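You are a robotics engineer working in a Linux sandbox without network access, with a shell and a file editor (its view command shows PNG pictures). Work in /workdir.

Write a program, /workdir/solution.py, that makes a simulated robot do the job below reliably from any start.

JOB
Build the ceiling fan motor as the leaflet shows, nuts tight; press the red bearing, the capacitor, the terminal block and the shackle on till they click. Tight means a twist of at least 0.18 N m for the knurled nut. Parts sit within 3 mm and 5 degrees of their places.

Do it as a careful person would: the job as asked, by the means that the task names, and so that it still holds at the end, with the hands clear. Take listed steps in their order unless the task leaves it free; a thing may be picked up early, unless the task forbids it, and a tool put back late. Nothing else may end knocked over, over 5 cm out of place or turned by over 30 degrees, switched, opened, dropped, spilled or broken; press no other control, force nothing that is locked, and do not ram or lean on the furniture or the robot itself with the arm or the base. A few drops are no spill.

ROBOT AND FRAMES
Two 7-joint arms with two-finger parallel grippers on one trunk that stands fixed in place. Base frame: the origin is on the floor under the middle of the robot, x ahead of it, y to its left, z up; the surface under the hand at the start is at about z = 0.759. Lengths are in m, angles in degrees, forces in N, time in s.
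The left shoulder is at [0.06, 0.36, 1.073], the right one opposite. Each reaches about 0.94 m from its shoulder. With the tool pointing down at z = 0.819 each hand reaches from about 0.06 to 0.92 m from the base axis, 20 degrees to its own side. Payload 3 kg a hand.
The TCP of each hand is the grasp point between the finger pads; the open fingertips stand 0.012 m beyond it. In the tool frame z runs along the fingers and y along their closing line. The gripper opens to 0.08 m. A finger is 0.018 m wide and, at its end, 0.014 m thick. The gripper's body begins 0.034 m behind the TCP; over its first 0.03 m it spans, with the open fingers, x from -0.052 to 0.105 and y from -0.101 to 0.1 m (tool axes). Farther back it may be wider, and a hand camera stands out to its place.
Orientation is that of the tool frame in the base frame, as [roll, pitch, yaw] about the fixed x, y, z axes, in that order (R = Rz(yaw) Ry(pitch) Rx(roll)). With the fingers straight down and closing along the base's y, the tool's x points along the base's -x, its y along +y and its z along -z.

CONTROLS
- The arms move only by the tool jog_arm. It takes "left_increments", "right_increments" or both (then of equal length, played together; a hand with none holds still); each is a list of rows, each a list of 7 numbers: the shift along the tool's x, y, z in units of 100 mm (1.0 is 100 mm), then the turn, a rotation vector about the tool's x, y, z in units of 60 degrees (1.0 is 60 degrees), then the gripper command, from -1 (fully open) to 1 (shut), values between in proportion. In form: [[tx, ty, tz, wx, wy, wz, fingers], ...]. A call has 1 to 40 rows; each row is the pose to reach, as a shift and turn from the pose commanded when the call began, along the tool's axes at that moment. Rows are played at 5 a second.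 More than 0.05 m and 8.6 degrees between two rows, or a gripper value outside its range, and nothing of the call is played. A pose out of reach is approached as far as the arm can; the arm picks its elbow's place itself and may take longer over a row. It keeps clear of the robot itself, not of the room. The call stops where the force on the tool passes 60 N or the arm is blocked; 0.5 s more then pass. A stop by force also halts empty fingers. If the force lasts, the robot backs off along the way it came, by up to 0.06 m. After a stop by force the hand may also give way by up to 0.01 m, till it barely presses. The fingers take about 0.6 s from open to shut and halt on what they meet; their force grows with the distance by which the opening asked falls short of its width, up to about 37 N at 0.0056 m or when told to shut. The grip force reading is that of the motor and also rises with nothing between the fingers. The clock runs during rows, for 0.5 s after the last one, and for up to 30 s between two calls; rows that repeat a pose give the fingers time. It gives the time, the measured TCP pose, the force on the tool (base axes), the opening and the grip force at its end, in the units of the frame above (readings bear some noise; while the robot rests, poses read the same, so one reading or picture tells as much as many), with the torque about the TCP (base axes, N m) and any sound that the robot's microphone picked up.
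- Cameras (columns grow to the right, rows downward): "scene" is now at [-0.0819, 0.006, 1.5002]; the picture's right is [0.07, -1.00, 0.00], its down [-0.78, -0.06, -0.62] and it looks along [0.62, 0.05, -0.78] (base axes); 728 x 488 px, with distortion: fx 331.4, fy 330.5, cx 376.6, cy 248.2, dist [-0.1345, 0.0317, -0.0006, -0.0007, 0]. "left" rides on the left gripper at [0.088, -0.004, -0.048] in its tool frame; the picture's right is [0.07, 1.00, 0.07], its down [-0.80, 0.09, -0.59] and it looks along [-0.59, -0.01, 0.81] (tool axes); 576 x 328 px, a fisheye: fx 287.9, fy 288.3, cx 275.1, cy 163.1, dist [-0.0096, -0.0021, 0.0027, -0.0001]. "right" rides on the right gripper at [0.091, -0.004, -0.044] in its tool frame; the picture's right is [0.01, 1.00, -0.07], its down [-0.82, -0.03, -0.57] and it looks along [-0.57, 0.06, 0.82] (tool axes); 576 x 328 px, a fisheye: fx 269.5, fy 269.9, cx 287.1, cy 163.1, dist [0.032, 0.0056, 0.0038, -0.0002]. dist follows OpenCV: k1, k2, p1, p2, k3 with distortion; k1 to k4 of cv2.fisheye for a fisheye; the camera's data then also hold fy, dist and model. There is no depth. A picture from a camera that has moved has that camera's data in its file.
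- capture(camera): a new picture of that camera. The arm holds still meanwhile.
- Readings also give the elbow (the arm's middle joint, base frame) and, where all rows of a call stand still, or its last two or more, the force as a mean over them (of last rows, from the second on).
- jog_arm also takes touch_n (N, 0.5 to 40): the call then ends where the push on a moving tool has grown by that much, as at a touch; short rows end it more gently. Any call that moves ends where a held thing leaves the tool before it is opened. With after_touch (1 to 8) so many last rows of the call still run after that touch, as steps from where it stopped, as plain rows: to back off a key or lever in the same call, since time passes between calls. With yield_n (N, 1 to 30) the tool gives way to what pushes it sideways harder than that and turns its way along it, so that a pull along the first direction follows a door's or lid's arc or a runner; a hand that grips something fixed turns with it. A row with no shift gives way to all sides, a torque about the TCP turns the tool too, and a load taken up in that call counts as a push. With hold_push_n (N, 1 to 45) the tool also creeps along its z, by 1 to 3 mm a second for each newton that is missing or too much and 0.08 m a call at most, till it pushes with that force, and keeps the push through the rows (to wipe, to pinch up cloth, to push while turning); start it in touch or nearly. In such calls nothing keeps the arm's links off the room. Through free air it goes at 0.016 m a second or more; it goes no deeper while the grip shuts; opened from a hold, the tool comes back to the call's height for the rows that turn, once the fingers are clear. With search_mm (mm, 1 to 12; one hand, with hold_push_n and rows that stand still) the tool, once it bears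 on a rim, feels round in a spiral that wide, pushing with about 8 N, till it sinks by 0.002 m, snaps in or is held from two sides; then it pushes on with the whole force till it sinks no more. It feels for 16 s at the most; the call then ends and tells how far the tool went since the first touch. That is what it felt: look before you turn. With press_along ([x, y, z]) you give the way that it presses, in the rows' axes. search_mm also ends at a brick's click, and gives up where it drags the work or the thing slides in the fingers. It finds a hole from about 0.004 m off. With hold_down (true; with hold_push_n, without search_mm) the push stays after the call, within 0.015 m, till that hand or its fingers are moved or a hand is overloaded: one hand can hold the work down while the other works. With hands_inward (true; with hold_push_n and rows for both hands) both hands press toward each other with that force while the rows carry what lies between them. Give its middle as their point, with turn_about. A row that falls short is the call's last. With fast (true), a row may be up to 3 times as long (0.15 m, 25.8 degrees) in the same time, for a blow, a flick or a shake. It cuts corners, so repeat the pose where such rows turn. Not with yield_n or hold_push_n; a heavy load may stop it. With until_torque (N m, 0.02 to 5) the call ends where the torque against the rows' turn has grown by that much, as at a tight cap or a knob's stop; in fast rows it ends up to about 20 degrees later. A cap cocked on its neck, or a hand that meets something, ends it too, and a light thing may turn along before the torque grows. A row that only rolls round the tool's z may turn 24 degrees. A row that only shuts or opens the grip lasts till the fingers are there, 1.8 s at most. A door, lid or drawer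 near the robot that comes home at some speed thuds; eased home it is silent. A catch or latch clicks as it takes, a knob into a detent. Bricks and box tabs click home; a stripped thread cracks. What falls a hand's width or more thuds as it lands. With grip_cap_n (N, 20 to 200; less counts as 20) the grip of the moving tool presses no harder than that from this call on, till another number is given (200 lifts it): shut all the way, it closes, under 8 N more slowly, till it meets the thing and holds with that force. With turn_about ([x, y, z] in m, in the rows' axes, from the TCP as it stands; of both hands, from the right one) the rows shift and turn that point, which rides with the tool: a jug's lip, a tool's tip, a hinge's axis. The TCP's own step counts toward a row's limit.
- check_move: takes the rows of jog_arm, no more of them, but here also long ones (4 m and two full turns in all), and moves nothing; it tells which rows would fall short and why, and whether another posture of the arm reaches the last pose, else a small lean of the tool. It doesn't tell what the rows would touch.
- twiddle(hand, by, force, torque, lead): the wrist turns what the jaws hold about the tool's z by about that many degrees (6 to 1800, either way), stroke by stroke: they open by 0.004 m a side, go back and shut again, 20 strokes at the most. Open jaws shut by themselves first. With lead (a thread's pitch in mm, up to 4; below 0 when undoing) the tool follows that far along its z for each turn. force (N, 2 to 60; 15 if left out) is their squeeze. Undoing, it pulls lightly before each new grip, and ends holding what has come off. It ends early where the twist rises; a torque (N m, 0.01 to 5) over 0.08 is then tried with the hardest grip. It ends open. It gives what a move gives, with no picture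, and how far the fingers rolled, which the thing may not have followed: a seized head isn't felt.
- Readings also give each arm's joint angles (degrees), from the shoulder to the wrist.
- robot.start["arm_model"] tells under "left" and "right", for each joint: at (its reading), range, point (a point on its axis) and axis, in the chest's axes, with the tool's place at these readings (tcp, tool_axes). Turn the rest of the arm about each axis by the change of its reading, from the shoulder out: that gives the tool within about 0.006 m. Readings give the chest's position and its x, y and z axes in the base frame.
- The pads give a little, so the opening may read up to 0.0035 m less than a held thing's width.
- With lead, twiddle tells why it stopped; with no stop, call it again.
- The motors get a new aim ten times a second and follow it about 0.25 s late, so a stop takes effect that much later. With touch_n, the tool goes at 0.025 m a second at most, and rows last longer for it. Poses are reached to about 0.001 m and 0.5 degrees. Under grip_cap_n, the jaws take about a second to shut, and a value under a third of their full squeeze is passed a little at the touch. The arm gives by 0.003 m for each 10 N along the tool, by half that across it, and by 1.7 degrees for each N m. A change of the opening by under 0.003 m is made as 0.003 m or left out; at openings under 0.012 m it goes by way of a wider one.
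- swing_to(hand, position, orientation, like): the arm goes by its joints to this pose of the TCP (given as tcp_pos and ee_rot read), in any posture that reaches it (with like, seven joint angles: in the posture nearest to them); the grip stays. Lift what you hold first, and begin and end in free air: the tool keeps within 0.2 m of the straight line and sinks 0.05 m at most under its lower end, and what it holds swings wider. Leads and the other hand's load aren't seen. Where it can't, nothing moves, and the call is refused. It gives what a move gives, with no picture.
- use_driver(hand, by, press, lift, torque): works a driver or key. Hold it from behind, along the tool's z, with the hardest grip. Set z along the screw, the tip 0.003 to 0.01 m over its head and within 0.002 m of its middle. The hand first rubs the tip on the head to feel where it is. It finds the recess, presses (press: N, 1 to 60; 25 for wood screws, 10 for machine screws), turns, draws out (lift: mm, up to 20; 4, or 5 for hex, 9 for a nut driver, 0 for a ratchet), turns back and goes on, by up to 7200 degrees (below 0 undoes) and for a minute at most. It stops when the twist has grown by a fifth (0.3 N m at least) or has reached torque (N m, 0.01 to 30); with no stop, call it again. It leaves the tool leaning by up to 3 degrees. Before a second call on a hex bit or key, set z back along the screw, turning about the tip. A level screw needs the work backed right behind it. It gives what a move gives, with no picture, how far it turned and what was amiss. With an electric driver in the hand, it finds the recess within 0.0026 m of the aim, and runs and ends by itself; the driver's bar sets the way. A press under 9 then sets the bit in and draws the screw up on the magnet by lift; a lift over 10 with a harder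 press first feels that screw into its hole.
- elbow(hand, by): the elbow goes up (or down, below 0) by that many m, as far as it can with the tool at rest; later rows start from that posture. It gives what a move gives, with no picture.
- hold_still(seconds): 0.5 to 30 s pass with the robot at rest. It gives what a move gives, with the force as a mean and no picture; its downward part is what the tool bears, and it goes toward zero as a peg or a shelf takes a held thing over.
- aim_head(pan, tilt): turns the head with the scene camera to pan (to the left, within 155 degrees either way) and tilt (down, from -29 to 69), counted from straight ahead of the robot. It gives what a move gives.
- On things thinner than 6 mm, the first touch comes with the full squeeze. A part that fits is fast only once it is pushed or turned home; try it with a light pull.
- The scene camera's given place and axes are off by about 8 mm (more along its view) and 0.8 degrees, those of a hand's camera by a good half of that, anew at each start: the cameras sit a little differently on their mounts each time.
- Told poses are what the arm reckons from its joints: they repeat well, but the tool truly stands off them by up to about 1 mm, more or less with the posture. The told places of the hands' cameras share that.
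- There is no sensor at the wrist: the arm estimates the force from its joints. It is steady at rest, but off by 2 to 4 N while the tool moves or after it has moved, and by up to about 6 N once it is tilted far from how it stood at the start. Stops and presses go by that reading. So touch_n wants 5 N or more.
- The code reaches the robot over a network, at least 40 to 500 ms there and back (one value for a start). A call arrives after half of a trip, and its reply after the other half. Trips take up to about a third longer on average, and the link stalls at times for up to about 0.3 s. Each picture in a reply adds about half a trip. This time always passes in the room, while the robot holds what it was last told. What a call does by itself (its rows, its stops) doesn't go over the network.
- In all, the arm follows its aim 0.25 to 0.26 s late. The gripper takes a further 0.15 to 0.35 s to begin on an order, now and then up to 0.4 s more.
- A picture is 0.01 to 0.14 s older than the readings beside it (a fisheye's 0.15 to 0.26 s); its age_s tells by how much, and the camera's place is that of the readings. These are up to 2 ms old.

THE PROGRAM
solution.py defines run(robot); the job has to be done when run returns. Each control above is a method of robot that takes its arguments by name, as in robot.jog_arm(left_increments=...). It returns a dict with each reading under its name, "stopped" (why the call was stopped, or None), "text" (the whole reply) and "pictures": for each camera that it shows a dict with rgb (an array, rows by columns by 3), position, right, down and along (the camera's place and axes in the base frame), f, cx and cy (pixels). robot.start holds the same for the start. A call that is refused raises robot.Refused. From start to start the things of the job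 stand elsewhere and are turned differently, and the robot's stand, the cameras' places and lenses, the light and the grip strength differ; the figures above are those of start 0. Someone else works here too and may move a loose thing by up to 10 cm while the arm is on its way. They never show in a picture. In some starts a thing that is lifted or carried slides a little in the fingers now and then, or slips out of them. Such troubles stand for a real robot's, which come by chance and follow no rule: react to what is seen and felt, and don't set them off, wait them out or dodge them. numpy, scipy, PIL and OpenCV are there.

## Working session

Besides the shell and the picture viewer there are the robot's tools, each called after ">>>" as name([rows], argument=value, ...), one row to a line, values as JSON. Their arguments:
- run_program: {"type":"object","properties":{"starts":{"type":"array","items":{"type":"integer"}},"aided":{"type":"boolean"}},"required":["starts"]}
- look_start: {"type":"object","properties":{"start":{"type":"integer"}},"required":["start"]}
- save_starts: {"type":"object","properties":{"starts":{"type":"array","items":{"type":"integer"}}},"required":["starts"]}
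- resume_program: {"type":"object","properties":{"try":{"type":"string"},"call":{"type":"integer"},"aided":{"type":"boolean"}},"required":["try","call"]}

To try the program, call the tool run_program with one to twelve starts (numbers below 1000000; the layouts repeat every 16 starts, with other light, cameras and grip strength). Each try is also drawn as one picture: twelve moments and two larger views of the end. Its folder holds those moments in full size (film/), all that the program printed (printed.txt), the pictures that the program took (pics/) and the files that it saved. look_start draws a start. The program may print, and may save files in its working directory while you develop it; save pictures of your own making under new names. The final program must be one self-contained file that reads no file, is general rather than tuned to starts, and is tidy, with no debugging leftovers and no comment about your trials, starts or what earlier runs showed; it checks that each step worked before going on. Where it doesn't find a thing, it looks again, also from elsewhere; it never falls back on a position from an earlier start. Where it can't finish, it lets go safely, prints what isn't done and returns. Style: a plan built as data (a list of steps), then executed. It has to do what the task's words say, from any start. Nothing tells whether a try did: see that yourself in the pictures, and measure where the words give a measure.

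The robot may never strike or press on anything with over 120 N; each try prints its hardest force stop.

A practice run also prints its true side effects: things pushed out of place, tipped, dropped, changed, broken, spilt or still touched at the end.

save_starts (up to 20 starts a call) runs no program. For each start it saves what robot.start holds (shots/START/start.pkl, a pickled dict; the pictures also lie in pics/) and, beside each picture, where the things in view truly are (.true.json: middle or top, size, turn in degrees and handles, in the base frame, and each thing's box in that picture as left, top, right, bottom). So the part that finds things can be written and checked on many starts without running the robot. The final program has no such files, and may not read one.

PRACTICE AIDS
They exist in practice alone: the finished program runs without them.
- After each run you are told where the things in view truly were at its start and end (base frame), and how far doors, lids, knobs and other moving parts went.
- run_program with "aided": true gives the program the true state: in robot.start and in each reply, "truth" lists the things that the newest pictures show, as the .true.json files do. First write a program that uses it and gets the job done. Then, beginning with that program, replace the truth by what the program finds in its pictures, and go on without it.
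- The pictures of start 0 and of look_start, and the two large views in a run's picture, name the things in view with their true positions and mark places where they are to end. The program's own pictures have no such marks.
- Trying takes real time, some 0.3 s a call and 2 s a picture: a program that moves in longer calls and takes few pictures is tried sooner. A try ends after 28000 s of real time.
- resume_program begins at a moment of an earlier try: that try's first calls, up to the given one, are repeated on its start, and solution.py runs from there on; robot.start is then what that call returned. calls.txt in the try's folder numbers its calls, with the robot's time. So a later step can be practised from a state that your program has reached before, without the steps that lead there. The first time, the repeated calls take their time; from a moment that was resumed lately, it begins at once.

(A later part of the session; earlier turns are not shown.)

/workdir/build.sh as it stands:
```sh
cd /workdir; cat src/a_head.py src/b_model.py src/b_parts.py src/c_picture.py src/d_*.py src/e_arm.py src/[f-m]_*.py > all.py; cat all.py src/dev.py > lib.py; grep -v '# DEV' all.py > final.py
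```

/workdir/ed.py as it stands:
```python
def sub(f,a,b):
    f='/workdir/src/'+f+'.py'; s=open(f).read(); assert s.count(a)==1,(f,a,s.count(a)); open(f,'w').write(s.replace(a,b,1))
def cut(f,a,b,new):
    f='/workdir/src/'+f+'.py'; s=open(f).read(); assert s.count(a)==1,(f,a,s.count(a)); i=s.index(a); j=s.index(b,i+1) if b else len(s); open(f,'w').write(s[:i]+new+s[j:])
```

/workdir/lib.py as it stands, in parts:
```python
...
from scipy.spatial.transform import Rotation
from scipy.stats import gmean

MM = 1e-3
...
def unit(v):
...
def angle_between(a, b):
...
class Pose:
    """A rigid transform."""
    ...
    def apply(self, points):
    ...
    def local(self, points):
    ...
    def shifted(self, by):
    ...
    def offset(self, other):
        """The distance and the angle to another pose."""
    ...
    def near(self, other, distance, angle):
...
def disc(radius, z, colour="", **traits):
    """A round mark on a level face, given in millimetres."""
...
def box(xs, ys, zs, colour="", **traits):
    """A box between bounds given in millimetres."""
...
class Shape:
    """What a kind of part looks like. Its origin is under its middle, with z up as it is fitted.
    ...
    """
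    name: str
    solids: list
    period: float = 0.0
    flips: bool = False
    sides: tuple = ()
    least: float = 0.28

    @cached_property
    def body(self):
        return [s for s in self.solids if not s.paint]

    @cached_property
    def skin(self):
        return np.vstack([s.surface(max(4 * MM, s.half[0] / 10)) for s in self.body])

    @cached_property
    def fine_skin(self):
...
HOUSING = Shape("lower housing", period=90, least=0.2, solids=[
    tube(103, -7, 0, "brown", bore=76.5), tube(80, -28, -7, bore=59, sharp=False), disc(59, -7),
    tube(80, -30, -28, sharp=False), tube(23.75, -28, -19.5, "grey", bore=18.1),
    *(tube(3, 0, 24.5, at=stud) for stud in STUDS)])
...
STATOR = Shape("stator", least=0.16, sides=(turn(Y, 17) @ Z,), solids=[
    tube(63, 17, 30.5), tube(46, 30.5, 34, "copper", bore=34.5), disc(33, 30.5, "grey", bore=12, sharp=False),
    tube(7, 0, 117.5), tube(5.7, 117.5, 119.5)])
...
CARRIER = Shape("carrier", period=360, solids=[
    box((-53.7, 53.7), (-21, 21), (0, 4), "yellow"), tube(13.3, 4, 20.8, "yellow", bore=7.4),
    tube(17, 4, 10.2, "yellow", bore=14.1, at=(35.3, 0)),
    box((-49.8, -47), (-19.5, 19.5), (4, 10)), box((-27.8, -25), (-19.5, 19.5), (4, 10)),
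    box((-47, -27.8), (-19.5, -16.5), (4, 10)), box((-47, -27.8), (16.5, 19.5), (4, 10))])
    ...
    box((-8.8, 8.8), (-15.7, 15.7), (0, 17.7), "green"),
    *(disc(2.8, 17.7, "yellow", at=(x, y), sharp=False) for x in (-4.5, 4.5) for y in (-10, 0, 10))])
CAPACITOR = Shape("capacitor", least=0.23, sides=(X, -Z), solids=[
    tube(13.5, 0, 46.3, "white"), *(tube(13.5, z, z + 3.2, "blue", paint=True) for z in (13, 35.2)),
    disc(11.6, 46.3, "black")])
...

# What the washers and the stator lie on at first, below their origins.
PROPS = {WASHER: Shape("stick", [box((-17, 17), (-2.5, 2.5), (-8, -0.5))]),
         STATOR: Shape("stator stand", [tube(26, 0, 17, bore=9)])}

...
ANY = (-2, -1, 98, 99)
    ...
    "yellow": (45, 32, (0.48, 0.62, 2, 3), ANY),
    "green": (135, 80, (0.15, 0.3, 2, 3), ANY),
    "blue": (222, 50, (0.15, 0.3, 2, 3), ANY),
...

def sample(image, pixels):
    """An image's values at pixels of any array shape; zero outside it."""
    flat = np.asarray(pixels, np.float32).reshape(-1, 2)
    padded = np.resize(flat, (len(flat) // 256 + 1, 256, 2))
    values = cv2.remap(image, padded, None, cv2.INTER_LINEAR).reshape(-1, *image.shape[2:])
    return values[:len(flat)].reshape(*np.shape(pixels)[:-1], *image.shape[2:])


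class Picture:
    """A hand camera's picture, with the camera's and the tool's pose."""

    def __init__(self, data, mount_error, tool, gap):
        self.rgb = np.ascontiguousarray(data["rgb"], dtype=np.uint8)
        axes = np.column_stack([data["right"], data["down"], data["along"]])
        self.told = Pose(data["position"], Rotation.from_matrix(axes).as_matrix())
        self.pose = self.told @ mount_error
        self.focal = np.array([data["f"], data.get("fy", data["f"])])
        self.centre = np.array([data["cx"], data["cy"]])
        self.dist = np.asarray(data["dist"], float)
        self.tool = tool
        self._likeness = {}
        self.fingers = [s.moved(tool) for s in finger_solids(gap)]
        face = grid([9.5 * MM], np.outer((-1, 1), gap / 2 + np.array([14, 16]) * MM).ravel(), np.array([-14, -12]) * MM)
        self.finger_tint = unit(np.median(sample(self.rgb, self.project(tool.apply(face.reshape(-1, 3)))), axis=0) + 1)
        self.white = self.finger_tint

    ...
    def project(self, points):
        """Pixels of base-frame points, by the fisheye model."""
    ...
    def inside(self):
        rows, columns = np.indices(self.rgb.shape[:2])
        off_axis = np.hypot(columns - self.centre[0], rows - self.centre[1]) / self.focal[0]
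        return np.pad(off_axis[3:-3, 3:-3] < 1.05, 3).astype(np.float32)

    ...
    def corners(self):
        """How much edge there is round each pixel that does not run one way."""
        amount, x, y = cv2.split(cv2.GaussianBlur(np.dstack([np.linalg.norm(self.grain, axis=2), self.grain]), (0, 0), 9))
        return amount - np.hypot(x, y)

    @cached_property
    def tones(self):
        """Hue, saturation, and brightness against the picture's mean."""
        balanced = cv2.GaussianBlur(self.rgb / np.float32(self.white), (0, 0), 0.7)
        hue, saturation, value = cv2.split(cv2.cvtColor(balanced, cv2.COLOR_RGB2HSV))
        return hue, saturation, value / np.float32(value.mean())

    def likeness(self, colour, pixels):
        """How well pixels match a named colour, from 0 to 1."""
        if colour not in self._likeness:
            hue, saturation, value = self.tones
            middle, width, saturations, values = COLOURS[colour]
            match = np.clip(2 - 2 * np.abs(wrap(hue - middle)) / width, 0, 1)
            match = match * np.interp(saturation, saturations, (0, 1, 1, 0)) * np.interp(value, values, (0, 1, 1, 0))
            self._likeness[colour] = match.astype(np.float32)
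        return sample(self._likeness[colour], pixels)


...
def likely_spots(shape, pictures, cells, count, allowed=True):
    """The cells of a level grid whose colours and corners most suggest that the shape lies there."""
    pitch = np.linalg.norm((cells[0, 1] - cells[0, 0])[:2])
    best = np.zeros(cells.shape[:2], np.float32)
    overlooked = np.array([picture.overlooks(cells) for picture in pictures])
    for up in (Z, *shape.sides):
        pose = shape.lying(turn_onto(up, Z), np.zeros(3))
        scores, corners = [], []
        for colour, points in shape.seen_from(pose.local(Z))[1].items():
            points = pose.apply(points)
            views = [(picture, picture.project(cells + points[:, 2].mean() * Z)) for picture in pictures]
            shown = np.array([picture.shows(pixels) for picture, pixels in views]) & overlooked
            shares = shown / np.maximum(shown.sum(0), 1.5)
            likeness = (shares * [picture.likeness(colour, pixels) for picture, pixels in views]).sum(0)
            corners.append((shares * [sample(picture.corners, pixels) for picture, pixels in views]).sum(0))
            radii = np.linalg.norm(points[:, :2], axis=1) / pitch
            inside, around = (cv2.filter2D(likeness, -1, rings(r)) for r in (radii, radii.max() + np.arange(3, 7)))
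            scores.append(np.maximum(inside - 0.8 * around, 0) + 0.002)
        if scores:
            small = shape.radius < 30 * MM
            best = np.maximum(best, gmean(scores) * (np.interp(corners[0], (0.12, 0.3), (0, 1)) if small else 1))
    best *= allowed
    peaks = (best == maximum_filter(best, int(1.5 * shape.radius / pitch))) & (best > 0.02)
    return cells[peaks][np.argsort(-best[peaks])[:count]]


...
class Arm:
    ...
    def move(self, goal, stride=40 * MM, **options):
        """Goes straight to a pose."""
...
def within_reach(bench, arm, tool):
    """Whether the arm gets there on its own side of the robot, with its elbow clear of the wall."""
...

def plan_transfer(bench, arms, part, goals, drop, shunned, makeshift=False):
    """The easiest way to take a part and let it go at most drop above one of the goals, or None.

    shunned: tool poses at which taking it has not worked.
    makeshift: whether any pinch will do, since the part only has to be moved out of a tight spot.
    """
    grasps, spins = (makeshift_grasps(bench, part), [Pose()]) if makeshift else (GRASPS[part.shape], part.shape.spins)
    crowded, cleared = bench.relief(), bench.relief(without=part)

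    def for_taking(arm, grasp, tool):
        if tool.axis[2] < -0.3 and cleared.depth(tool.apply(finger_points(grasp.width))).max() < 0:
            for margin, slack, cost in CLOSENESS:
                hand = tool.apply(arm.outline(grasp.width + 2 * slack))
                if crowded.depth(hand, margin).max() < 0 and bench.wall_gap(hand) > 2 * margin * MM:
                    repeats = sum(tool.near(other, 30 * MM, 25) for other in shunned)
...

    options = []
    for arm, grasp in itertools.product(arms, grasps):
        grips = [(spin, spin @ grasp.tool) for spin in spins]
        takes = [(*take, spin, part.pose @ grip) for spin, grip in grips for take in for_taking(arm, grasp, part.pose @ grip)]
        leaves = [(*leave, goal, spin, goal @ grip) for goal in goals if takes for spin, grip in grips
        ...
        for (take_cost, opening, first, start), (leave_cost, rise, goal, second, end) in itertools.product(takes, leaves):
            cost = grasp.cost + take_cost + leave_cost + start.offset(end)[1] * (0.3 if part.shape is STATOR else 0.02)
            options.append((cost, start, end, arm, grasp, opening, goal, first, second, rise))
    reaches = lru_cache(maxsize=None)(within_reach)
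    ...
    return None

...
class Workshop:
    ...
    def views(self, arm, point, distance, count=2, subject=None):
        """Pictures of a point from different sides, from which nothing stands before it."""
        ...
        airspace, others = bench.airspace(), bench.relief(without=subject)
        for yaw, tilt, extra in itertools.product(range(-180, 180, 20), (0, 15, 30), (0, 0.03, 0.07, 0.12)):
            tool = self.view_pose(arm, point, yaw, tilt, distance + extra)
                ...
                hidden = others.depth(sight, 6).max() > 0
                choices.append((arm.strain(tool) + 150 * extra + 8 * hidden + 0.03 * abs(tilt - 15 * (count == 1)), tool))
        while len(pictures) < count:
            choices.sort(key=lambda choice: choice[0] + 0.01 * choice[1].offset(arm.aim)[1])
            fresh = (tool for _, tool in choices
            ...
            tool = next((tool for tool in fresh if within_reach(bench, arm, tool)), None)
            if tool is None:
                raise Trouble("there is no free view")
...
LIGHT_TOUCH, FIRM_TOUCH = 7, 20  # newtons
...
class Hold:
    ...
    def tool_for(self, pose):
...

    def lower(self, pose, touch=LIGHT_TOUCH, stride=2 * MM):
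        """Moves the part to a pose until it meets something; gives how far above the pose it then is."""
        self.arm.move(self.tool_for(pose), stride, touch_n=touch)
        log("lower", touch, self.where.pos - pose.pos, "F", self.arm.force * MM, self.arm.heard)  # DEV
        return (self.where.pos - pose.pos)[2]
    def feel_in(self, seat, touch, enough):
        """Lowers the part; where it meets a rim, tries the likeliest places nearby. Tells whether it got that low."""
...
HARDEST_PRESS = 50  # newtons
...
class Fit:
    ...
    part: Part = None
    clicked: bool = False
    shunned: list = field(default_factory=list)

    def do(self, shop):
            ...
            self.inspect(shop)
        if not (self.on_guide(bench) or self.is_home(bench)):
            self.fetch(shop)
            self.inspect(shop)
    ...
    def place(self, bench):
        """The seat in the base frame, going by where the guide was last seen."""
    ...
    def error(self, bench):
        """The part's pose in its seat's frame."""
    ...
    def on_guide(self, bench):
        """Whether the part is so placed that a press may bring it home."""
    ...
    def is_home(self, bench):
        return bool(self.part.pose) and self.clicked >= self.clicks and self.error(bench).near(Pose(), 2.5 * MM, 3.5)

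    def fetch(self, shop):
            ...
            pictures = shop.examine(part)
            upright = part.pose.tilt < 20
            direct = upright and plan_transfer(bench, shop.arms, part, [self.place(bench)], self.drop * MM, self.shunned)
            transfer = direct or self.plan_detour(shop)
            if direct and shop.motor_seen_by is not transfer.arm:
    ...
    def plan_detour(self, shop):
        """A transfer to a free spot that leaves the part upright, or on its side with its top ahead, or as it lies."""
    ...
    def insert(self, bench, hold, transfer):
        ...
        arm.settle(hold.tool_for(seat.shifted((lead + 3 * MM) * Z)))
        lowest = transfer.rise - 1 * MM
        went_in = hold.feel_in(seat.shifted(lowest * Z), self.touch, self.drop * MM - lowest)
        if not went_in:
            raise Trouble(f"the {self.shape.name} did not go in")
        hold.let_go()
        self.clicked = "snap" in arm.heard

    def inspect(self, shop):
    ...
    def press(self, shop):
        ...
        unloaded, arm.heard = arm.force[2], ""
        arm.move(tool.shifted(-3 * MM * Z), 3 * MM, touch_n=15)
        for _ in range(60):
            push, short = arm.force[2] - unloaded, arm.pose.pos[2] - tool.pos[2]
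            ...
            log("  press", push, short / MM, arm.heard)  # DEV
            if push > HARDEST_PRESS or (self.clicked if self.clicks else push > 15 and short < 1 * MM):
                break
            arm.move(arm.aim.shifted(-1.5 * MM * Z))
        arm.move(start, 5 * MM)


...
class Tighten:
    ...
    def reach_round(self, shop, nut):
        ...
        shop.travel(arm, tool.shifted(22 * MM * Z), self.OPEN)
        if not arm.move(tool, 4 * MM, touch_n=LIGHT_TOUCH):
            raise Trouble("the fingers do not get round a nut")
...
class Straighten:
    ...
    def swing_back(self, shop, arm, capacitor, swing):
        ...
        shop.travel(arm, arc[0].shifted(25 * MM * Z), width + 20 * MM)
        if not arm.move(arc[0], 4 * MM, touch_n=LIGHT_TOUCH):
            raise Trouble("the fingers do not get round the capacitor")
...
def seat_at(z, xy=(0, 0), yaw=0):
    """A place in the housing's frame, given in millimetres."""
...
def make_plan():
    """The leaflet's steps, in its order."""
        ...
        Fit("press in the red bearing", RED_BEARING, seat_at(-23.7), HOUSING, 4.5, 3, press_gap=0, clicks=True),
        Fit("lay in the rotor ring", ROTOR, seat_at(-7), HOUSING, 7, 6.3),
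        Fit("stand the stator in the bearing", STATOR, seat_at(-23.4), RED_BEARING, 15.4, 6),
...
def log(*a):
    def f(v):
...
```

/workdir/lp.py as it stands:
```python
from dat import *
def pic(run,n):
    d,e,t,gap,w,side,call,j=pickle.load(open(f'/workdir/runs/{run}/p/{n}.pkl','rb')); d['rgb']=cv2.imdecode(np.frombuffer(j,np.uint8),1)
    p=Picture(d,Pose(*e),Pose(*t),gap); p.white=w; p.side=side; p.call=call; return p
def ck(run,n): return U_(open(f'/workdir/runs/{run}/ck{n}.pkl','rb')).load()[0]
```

View /workdir/v/a.png

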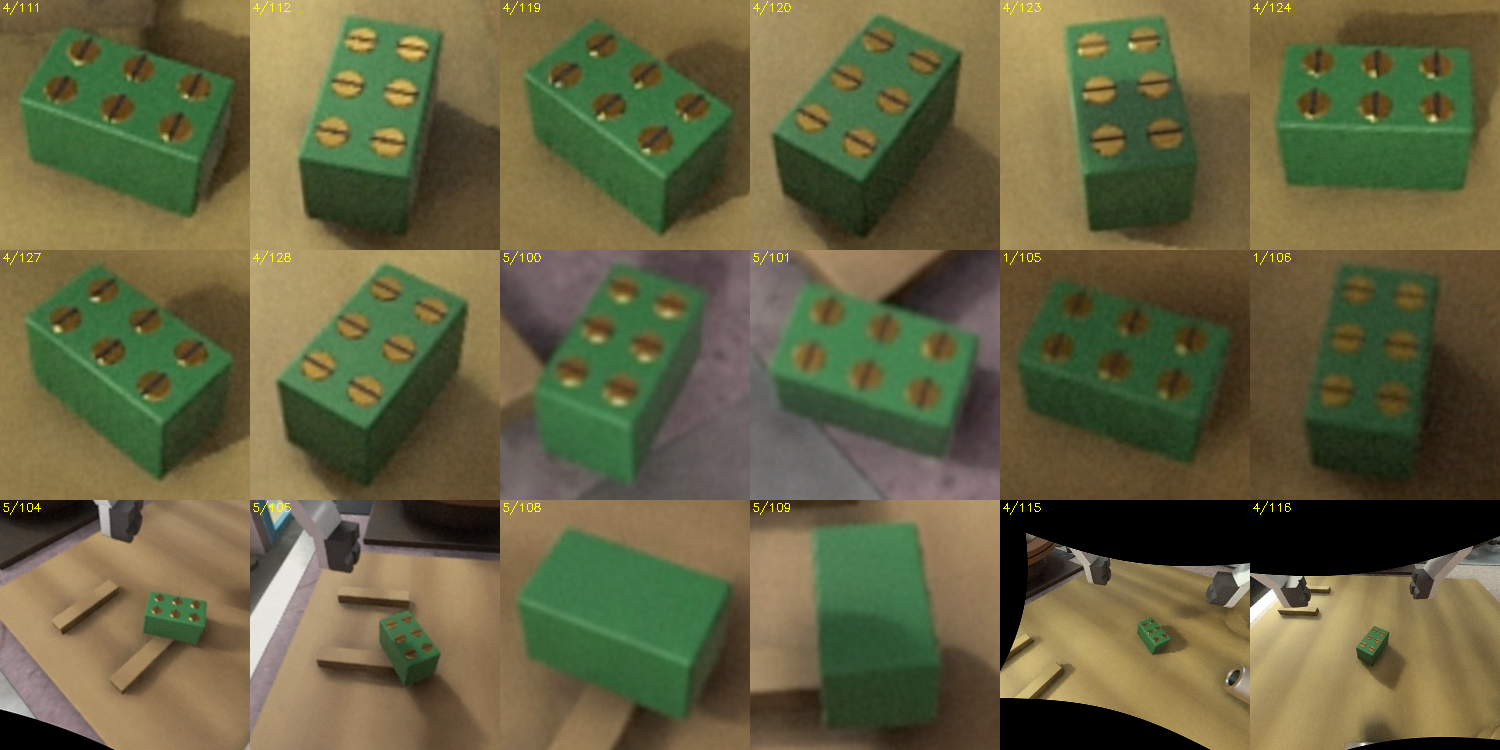

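View /workdir/v/a.png

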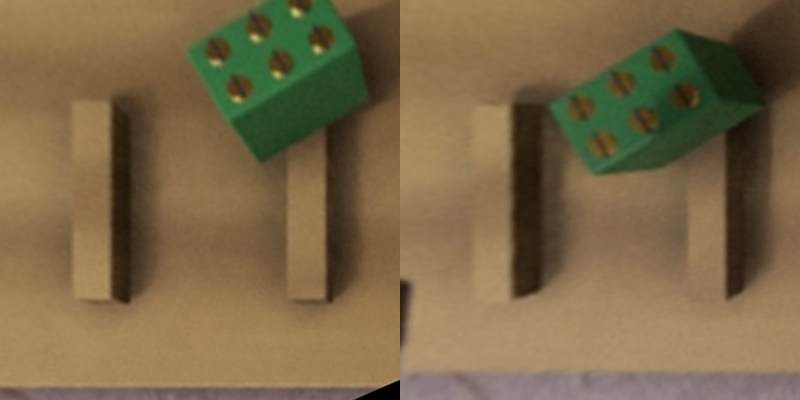

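```bash
cd /workdir && cat > e3.py <<'E'
from ed import *
sub('a_head','from scipy.stats import gmean\n','')
sub('d_wide','''            small = shape.radius < 30 * MM
            best = np.maximum(best, gmean(scores) * (np.interp(corners[0], (0.12, 0.3), (0, 1)) if small else 1))
''','''            compact = np.interp(corners[0], (0.12, 0.3), (0, 1)) if shape.radius < 30 * MM else 1
            best = np.maximum(best, np.exp(np.log(scores).mean(0)) * compact)
''')
sub('c_picture','''    "green": (135''','''    "brass": (35, 60, (0.12, 0.25, 2, 3), ANY),
    "green": (135''')
sub('b_parts','disc(2.8, 17.7, "yellow",','disc(2.8, 17.7, "brass",')
sub('b_parts','''# What the washers and the stator lie on at first, below their origins.''','''# What some parts lie on at first, below their origins and in the bench's axes.''')
sub('b_parts','''         STATOR: Shape("stator stand"''','''         CARRIER: Shape("sticks", [box((-25, 25), (22 * side, 32 * side), (-8, -0.5)) for side in (-1, 1)]),
         STATOR: Shape("stator stand"''')
cut('c_picture','def sample(image, pixels):','class Picture','''def packed(shares):
    """An image of values from 0 to 1, in a byte each."""
    return np.uint8(np.clip(shares, 0, 1) * 255 + 0.5)


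def sample(image, pixels):
    """The values of a plain or packed image at pixels of any array shape; zero outside it."""
    flat = np.asarray(pixels, np.float32).reshape(-1, 2)
    padded = np.resize(flat, (len(flat) // 256 + 1, 256, 2))
    values = cv2.remap(image, padded, None, cv2.INTER_LINEAR).reshape(-1, *image.shape[2:])
    values = values[:len(flat)].reshape(*np.shape(pixels)[:-1], *image.shape[2:])
    return values / np.float32(255) if image.dtype == np.uint8 else values


''')
sub('c_picture','''        self.finger_tint = unit(np.median(sample(self.rgb, self.project(tool.apply(face.reshape(-1, 3)))), axis=0) + 1)
''','''        face = self.project(tool.apply(face.reshape(-1, 3)))
        self.finger_tint = unit(np.median(sample(self.rgb, face), axis=0) + 0.004)
''')
sub('c_picture','return np.pad(off_axis[3:-3, 3:-3] < 1.05, 3).astype(np.float32)','return packed(np.pad(off_axis[3:-3, 3:-3] < 1.05, 3))')
sub('c_picture','return amount - np.hypot(x, y)','return packed(amount - np.hypot(x, y))')
sub('c_picture','''    @cached_property
    def tones(self):''','''    def tones(self):''')
sub('c_picture','self.tones\n','self.tones()\n')
sub('c_picture','match.astype(np.float32)','packed(match)')
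# views
cut('h_shop','''            choices.sort(key=lambda choice: choice[0] + 0.01''','''            if tool is None:''','''            choices.sort(key=lambda choice: choice[0] + 0.01 * choice[1].offset(arm.aim)[1] + sameness(choice[1]))
            tool = next((tool for _, tool in choices if within_reach(bench, arm, tool)), None)
''')
sub('h_shop','''        while len(pictures) < count:
''','''
        def sameness(tool):
            return sum(max(0.0, 38 - angle_between((tool @ arm.mount).axis, p.pose.axis)) for p in pictures)

        while len(pictures) < count:
''')
sub('h_shop','range(-180, 180, 20), (0, 15, 30), (0,','range(-180, 180, 20), (-15, 0, 15, 30), (0,')
sub('h_shop','0.03 * abs(tilt - 15 * (count == 1)), tool))','0.03 * abs(tilt - 15 * (count == 1))\n                                + 3 * (tilt < 0), tool))')
# insertion
sub('i_hold','''    def lower(self, pose, touch=LIGHT_TOUCH, stride=2 * MM):
        """Moves the part to a pose until it meets something; gives how far above the pose it then is."""
        self.arm.move(self.tool_for(pose), stride, touch_n=touch)
''','''    def lower(self, pose, touch=LIGHT_TOUCH):
        """Moves the part to a pose until it meets something; gives how far above the pose it then is."""
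        self.arm.move(self.tool_for(pose), 1.5 * MM, touch_n=touch)
''')
sub('j_steps','''        lowest = transfer.rise - 1 * MM
        went_in = hold.feel_in(seat.shifted(lowest * Z), self.touch, self.drop * MM - lowest)
        if not went_in:
''','''        lowest, threaded = transfer.rise - 1 * MM, max(self.drop, self.lead - 4) * MM
        if not hold.feel_in(seat.shifted(lowest * Z), self.touch, threaded - lowest):
''')
sub('m_plan','seat_at(-7), HOUSING, 7, 6.3)','seat_at(-7), HOUSING, 7, 9)')
sub('j_steps','''        return bool(self.part.pose) and self.clicked >= self.clicks and self.error(bench).near(Pose(), 2.5 * MM, 3.5)
''','''        leeway = (4.5 * MM, 6) if self.guide is CARRIER else (2.5 * MM, 3.5)
        return bool(self.part.pose) and self.clicked >= self.clicks and self.error(bench).near(Pose(), *leeway)
''')
sub('j_steps','''        if not (self.on_guide(bench) or self.is_home(bench)):
''','''        if self.wrong_way_round or not (self.on_guide(bench) or self.is_home(bench)):
''')
sub('j_steps','''    clicked: bool = False
''','''    clicked: bool = False
    wrong_way_round: bool = False
''')
sub('j_steps','''            upright = part.pose.tilt < 20
            direct = upright and plan_transfer(bench, shop.arms, part, [self.place(bench)], self.drop * MM, self.shunned)
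''','''            direct = part.pose.tilt < 20 and plan_transfer(bench, shop.arms, part, [self.place(bench)], self.drop * MM,
                                                           self.shunned, half_turn=self.wrong_way_round)
''')
sub('j_steps','''        self.clicked = "snap" in arm.heard
''','''        self.clicked, self.wrong_way_round = "snap" in arm.heard, False
''')
sub('j_steps','''        arm.move(tool.shifted(-3 * MM * Z), 3 * MM, touch_n=15)
''','''        arm.move(tool.shifted(-3 * MM * Z), 2 * MM, touch_n=15)
''')
sub('j_steps','''            arm.move(arm.aim.shifted(-1.5 * MM * Z))
        arm.move(start, 5 * MM)
''','''            arm.move(arm.aim.shifted(-np.clip(short / 3, 1.5 * MM, 4 * MM) * Z), 1.5 * MM)
        arm.move(start, 5 * MM)
        self.wrong_way_round = self.clicks and not self.clicked and self.shape.period == 180
''')
sub('j_steps','if push > HARDEST_PRESS or (','if push > HARDEST_PRESS or "limit" in str(arm.stopped) or (')
sub('j_steps','if not arm.move(tool, 4 * MM, touch_n','if not arm.move(tool, 3 * MM, touch_n')
sub('j_steps','if not arm.move(arc[0], 4 * MM, touch_n','if not arm.move(arc[0], 3 * MM, touch_n')
sub('g_grasp','shunned, makeshift=False):','shunned, makeshift=False, half_turn=False):')
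sub('g_grasp','''out of a tight spot.
''','''out of a tight spot.
    half_turn: whether the part has to end the other way round.
''')
sub('g_grasp','''            cost = grasp.cost + take_cost + leave_cost + start.offset(end)[1] * (0.3 if part.shape is STATOR else 0.02)
''','''            twist = abs(start.offset(end)[1] - 180 * half_turn) * (1 if half_turn or part.shape is STATOR else 0.02)
            cost = grasp.cost + take_cost + leave_cost + twist
''')
E
python e3.py; ./build.sh; OMP_NUM_THREADS=1 python t27.py; cat > t25.py <<'E'
from lp import *
sh=ck('036_start1',19); b=sh.bench; part=[p for p in b.parts if p.shape is CAPACITOR][0]; print(part.middle,b.frame.local(part.middle),part.pose.tilt,part.pose.axis)
def travel(arm,tool,*a): arm.aim=tool; print('view',tool.pos,tool.yaw-180,180-tool.tilt,np.linalg.norm((tool@arm.mount).pos-part.middle),(tool@arm.mount).axis)
sh.travel=travel
class F: pass
def look(): f=F(); f.pose=sh.arms[0].aim@sh.arms[0].mount; return f
sh.arms[0].look=look
sh.views(sh.arms[0],part.middle,.13,subject=part)
st=make_plan()[19]; st.part=part; t=st.plan_detour(sh); print(t.goal.pos,t.goal.tilt)
E
V=1 python t25.py
```

```text
cv 42 42 | lib 92 92 | cal 158 156 | housing 185 186 | pics 185 179 | search 345 324 | 40.40087580680847 3
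[ 0.65143364 -0.49534661  0.77411967] [ 0.07747078 -0.54411461 -0.03569557] 96.50382688753969 [-0.972344   -0.20424775 -0.11326958]
view [ 0.67134432 -0.44195499  0.81677238] -281.70139117079066 30.0 0.12999999999999995 [-0.02639012  0.02501328 -0.99933873]
view [ 0.62257853 -0.46460392  0.89262134] -61.7013911707906 14.999999999999972 0.2 [ 0.36863065 -0.61944966 -0.69310429]
   0    0 p0 plan capacitor right cost 21.35 pitch 100.13 open 69.00 yaws -93.14 -183.14 tilts 15.00 15.00 rise 0.00
[ 0.52468928 -0.28064305  0.78641777] 96.50382688753969
```

```bash
cd /workdir; ls; ls src; wc -l src/*; cat build.sh d.sh f.sh
```

```text
all.py
build.sh
cal0.py
d.sh
dat.py
data
dims.py
e1.py
e2.py
e3.py
ed.py
exp
f.sh
final.py
geo.py
items.pkl
lg.sh
lib.py
lp.py
meas0.py
mont.py
pics
prep.py
pv.py
runs
sec.sh
shots
solution.py
src
start0
t1.py
t10.py
t11.py
t12.py
t13.py
t14.py
t2.py
t20.py
t21.py
t22.py
t23.py
t24.py
t25.py
t26.py
t27.py
t3.py
t4.py
t5.py
t6.py
t7.py
t8.py
t9.py
v
v0.pkl
v1.pkl
wb.py
x.sh
zoom.py
a_head.py
b_model.py
b_parts.py
base0.py
c_picture.py
d_vision.py
d_wide.py
dev.py
e_arm.py
f_bench.py
g_grasp.py
h_shop.py
i_hold.py
j_steps.py
m_plan.py
survey.py
   118 src/a_head.py
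   214 src/b_model.py
    60 src/b_parts.py
    26 src/base0.py
   184 src/c_picture.py
   100 src/d_vision.py
    83 src/d_wide.py
    81 src/dev.py
   206 src/e_arm.py
   232 src/f_bench.py
   140 src/g_grasp.py
   212 src/h_shop.py
   129 src/i_hold.py
   307 src/j_steps.py
    63 src/m_plan.py
    33 src/survey.py
  2188 total
Run 036 (12 starts): 6 died in survey (4 GB shared by all programs -> keep RSS < 280 MB). Blue bearing friction can be >20 N (stuck 5 mm on shaft). Hard contact at 10 mm/s can spike to 60 N. Carrier lies on two sticks. Block at true yaw +95 did not click with 50 N (keyed?), at -90 it did. sec.sh run step = compact log.
cd /workdir; cat src/a_head.py src/b_model.py src/b_parts.py src/c_picture.py src/d_*.py src/e_arm.py src/[f-m]_*.py > all.py; cat all.py src/dev.py > lib.py; grep -v '# DEV' all.py > final.py
# usage: d.sh [stop] [run n]   (dev build; with run n prints the call to resume from)
cd /workdir; ./build.sh; cp lib.py solution.py
echo "CONF['stop']=${1:-None}" >> solution.py
if [ -n "$2" ]; then echo "CONF['resume']=('$2',$3)" >> solution.py
t=$(grep "==== done $3 " runs/$2/log.txt | awk '{print $1}'); e=$(tail -1 runs/$2/log.txt | awk '{print $1}'); c=$(tail -1 runs/$2/calls.txt | awk '{print $1}')
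grep -q " END " runs/$2/log.txt && t=$((t+c-e))
echo "CONF['call']=$t" >> solution.py; echo resume at $t; fi
cd /workdir; ./build.sh; export OMP_NUM_THREADS=1; (python t5.py v0.pkl 0 1 2 3 4 5 6 7 > v/o0.txt 2>&1 &  python t5.py v1.pkl 8 9 10 11 12 13 14 15 > v/o1.txt 2>&1; wait); cat v/o0.txt v/o1.txt
```

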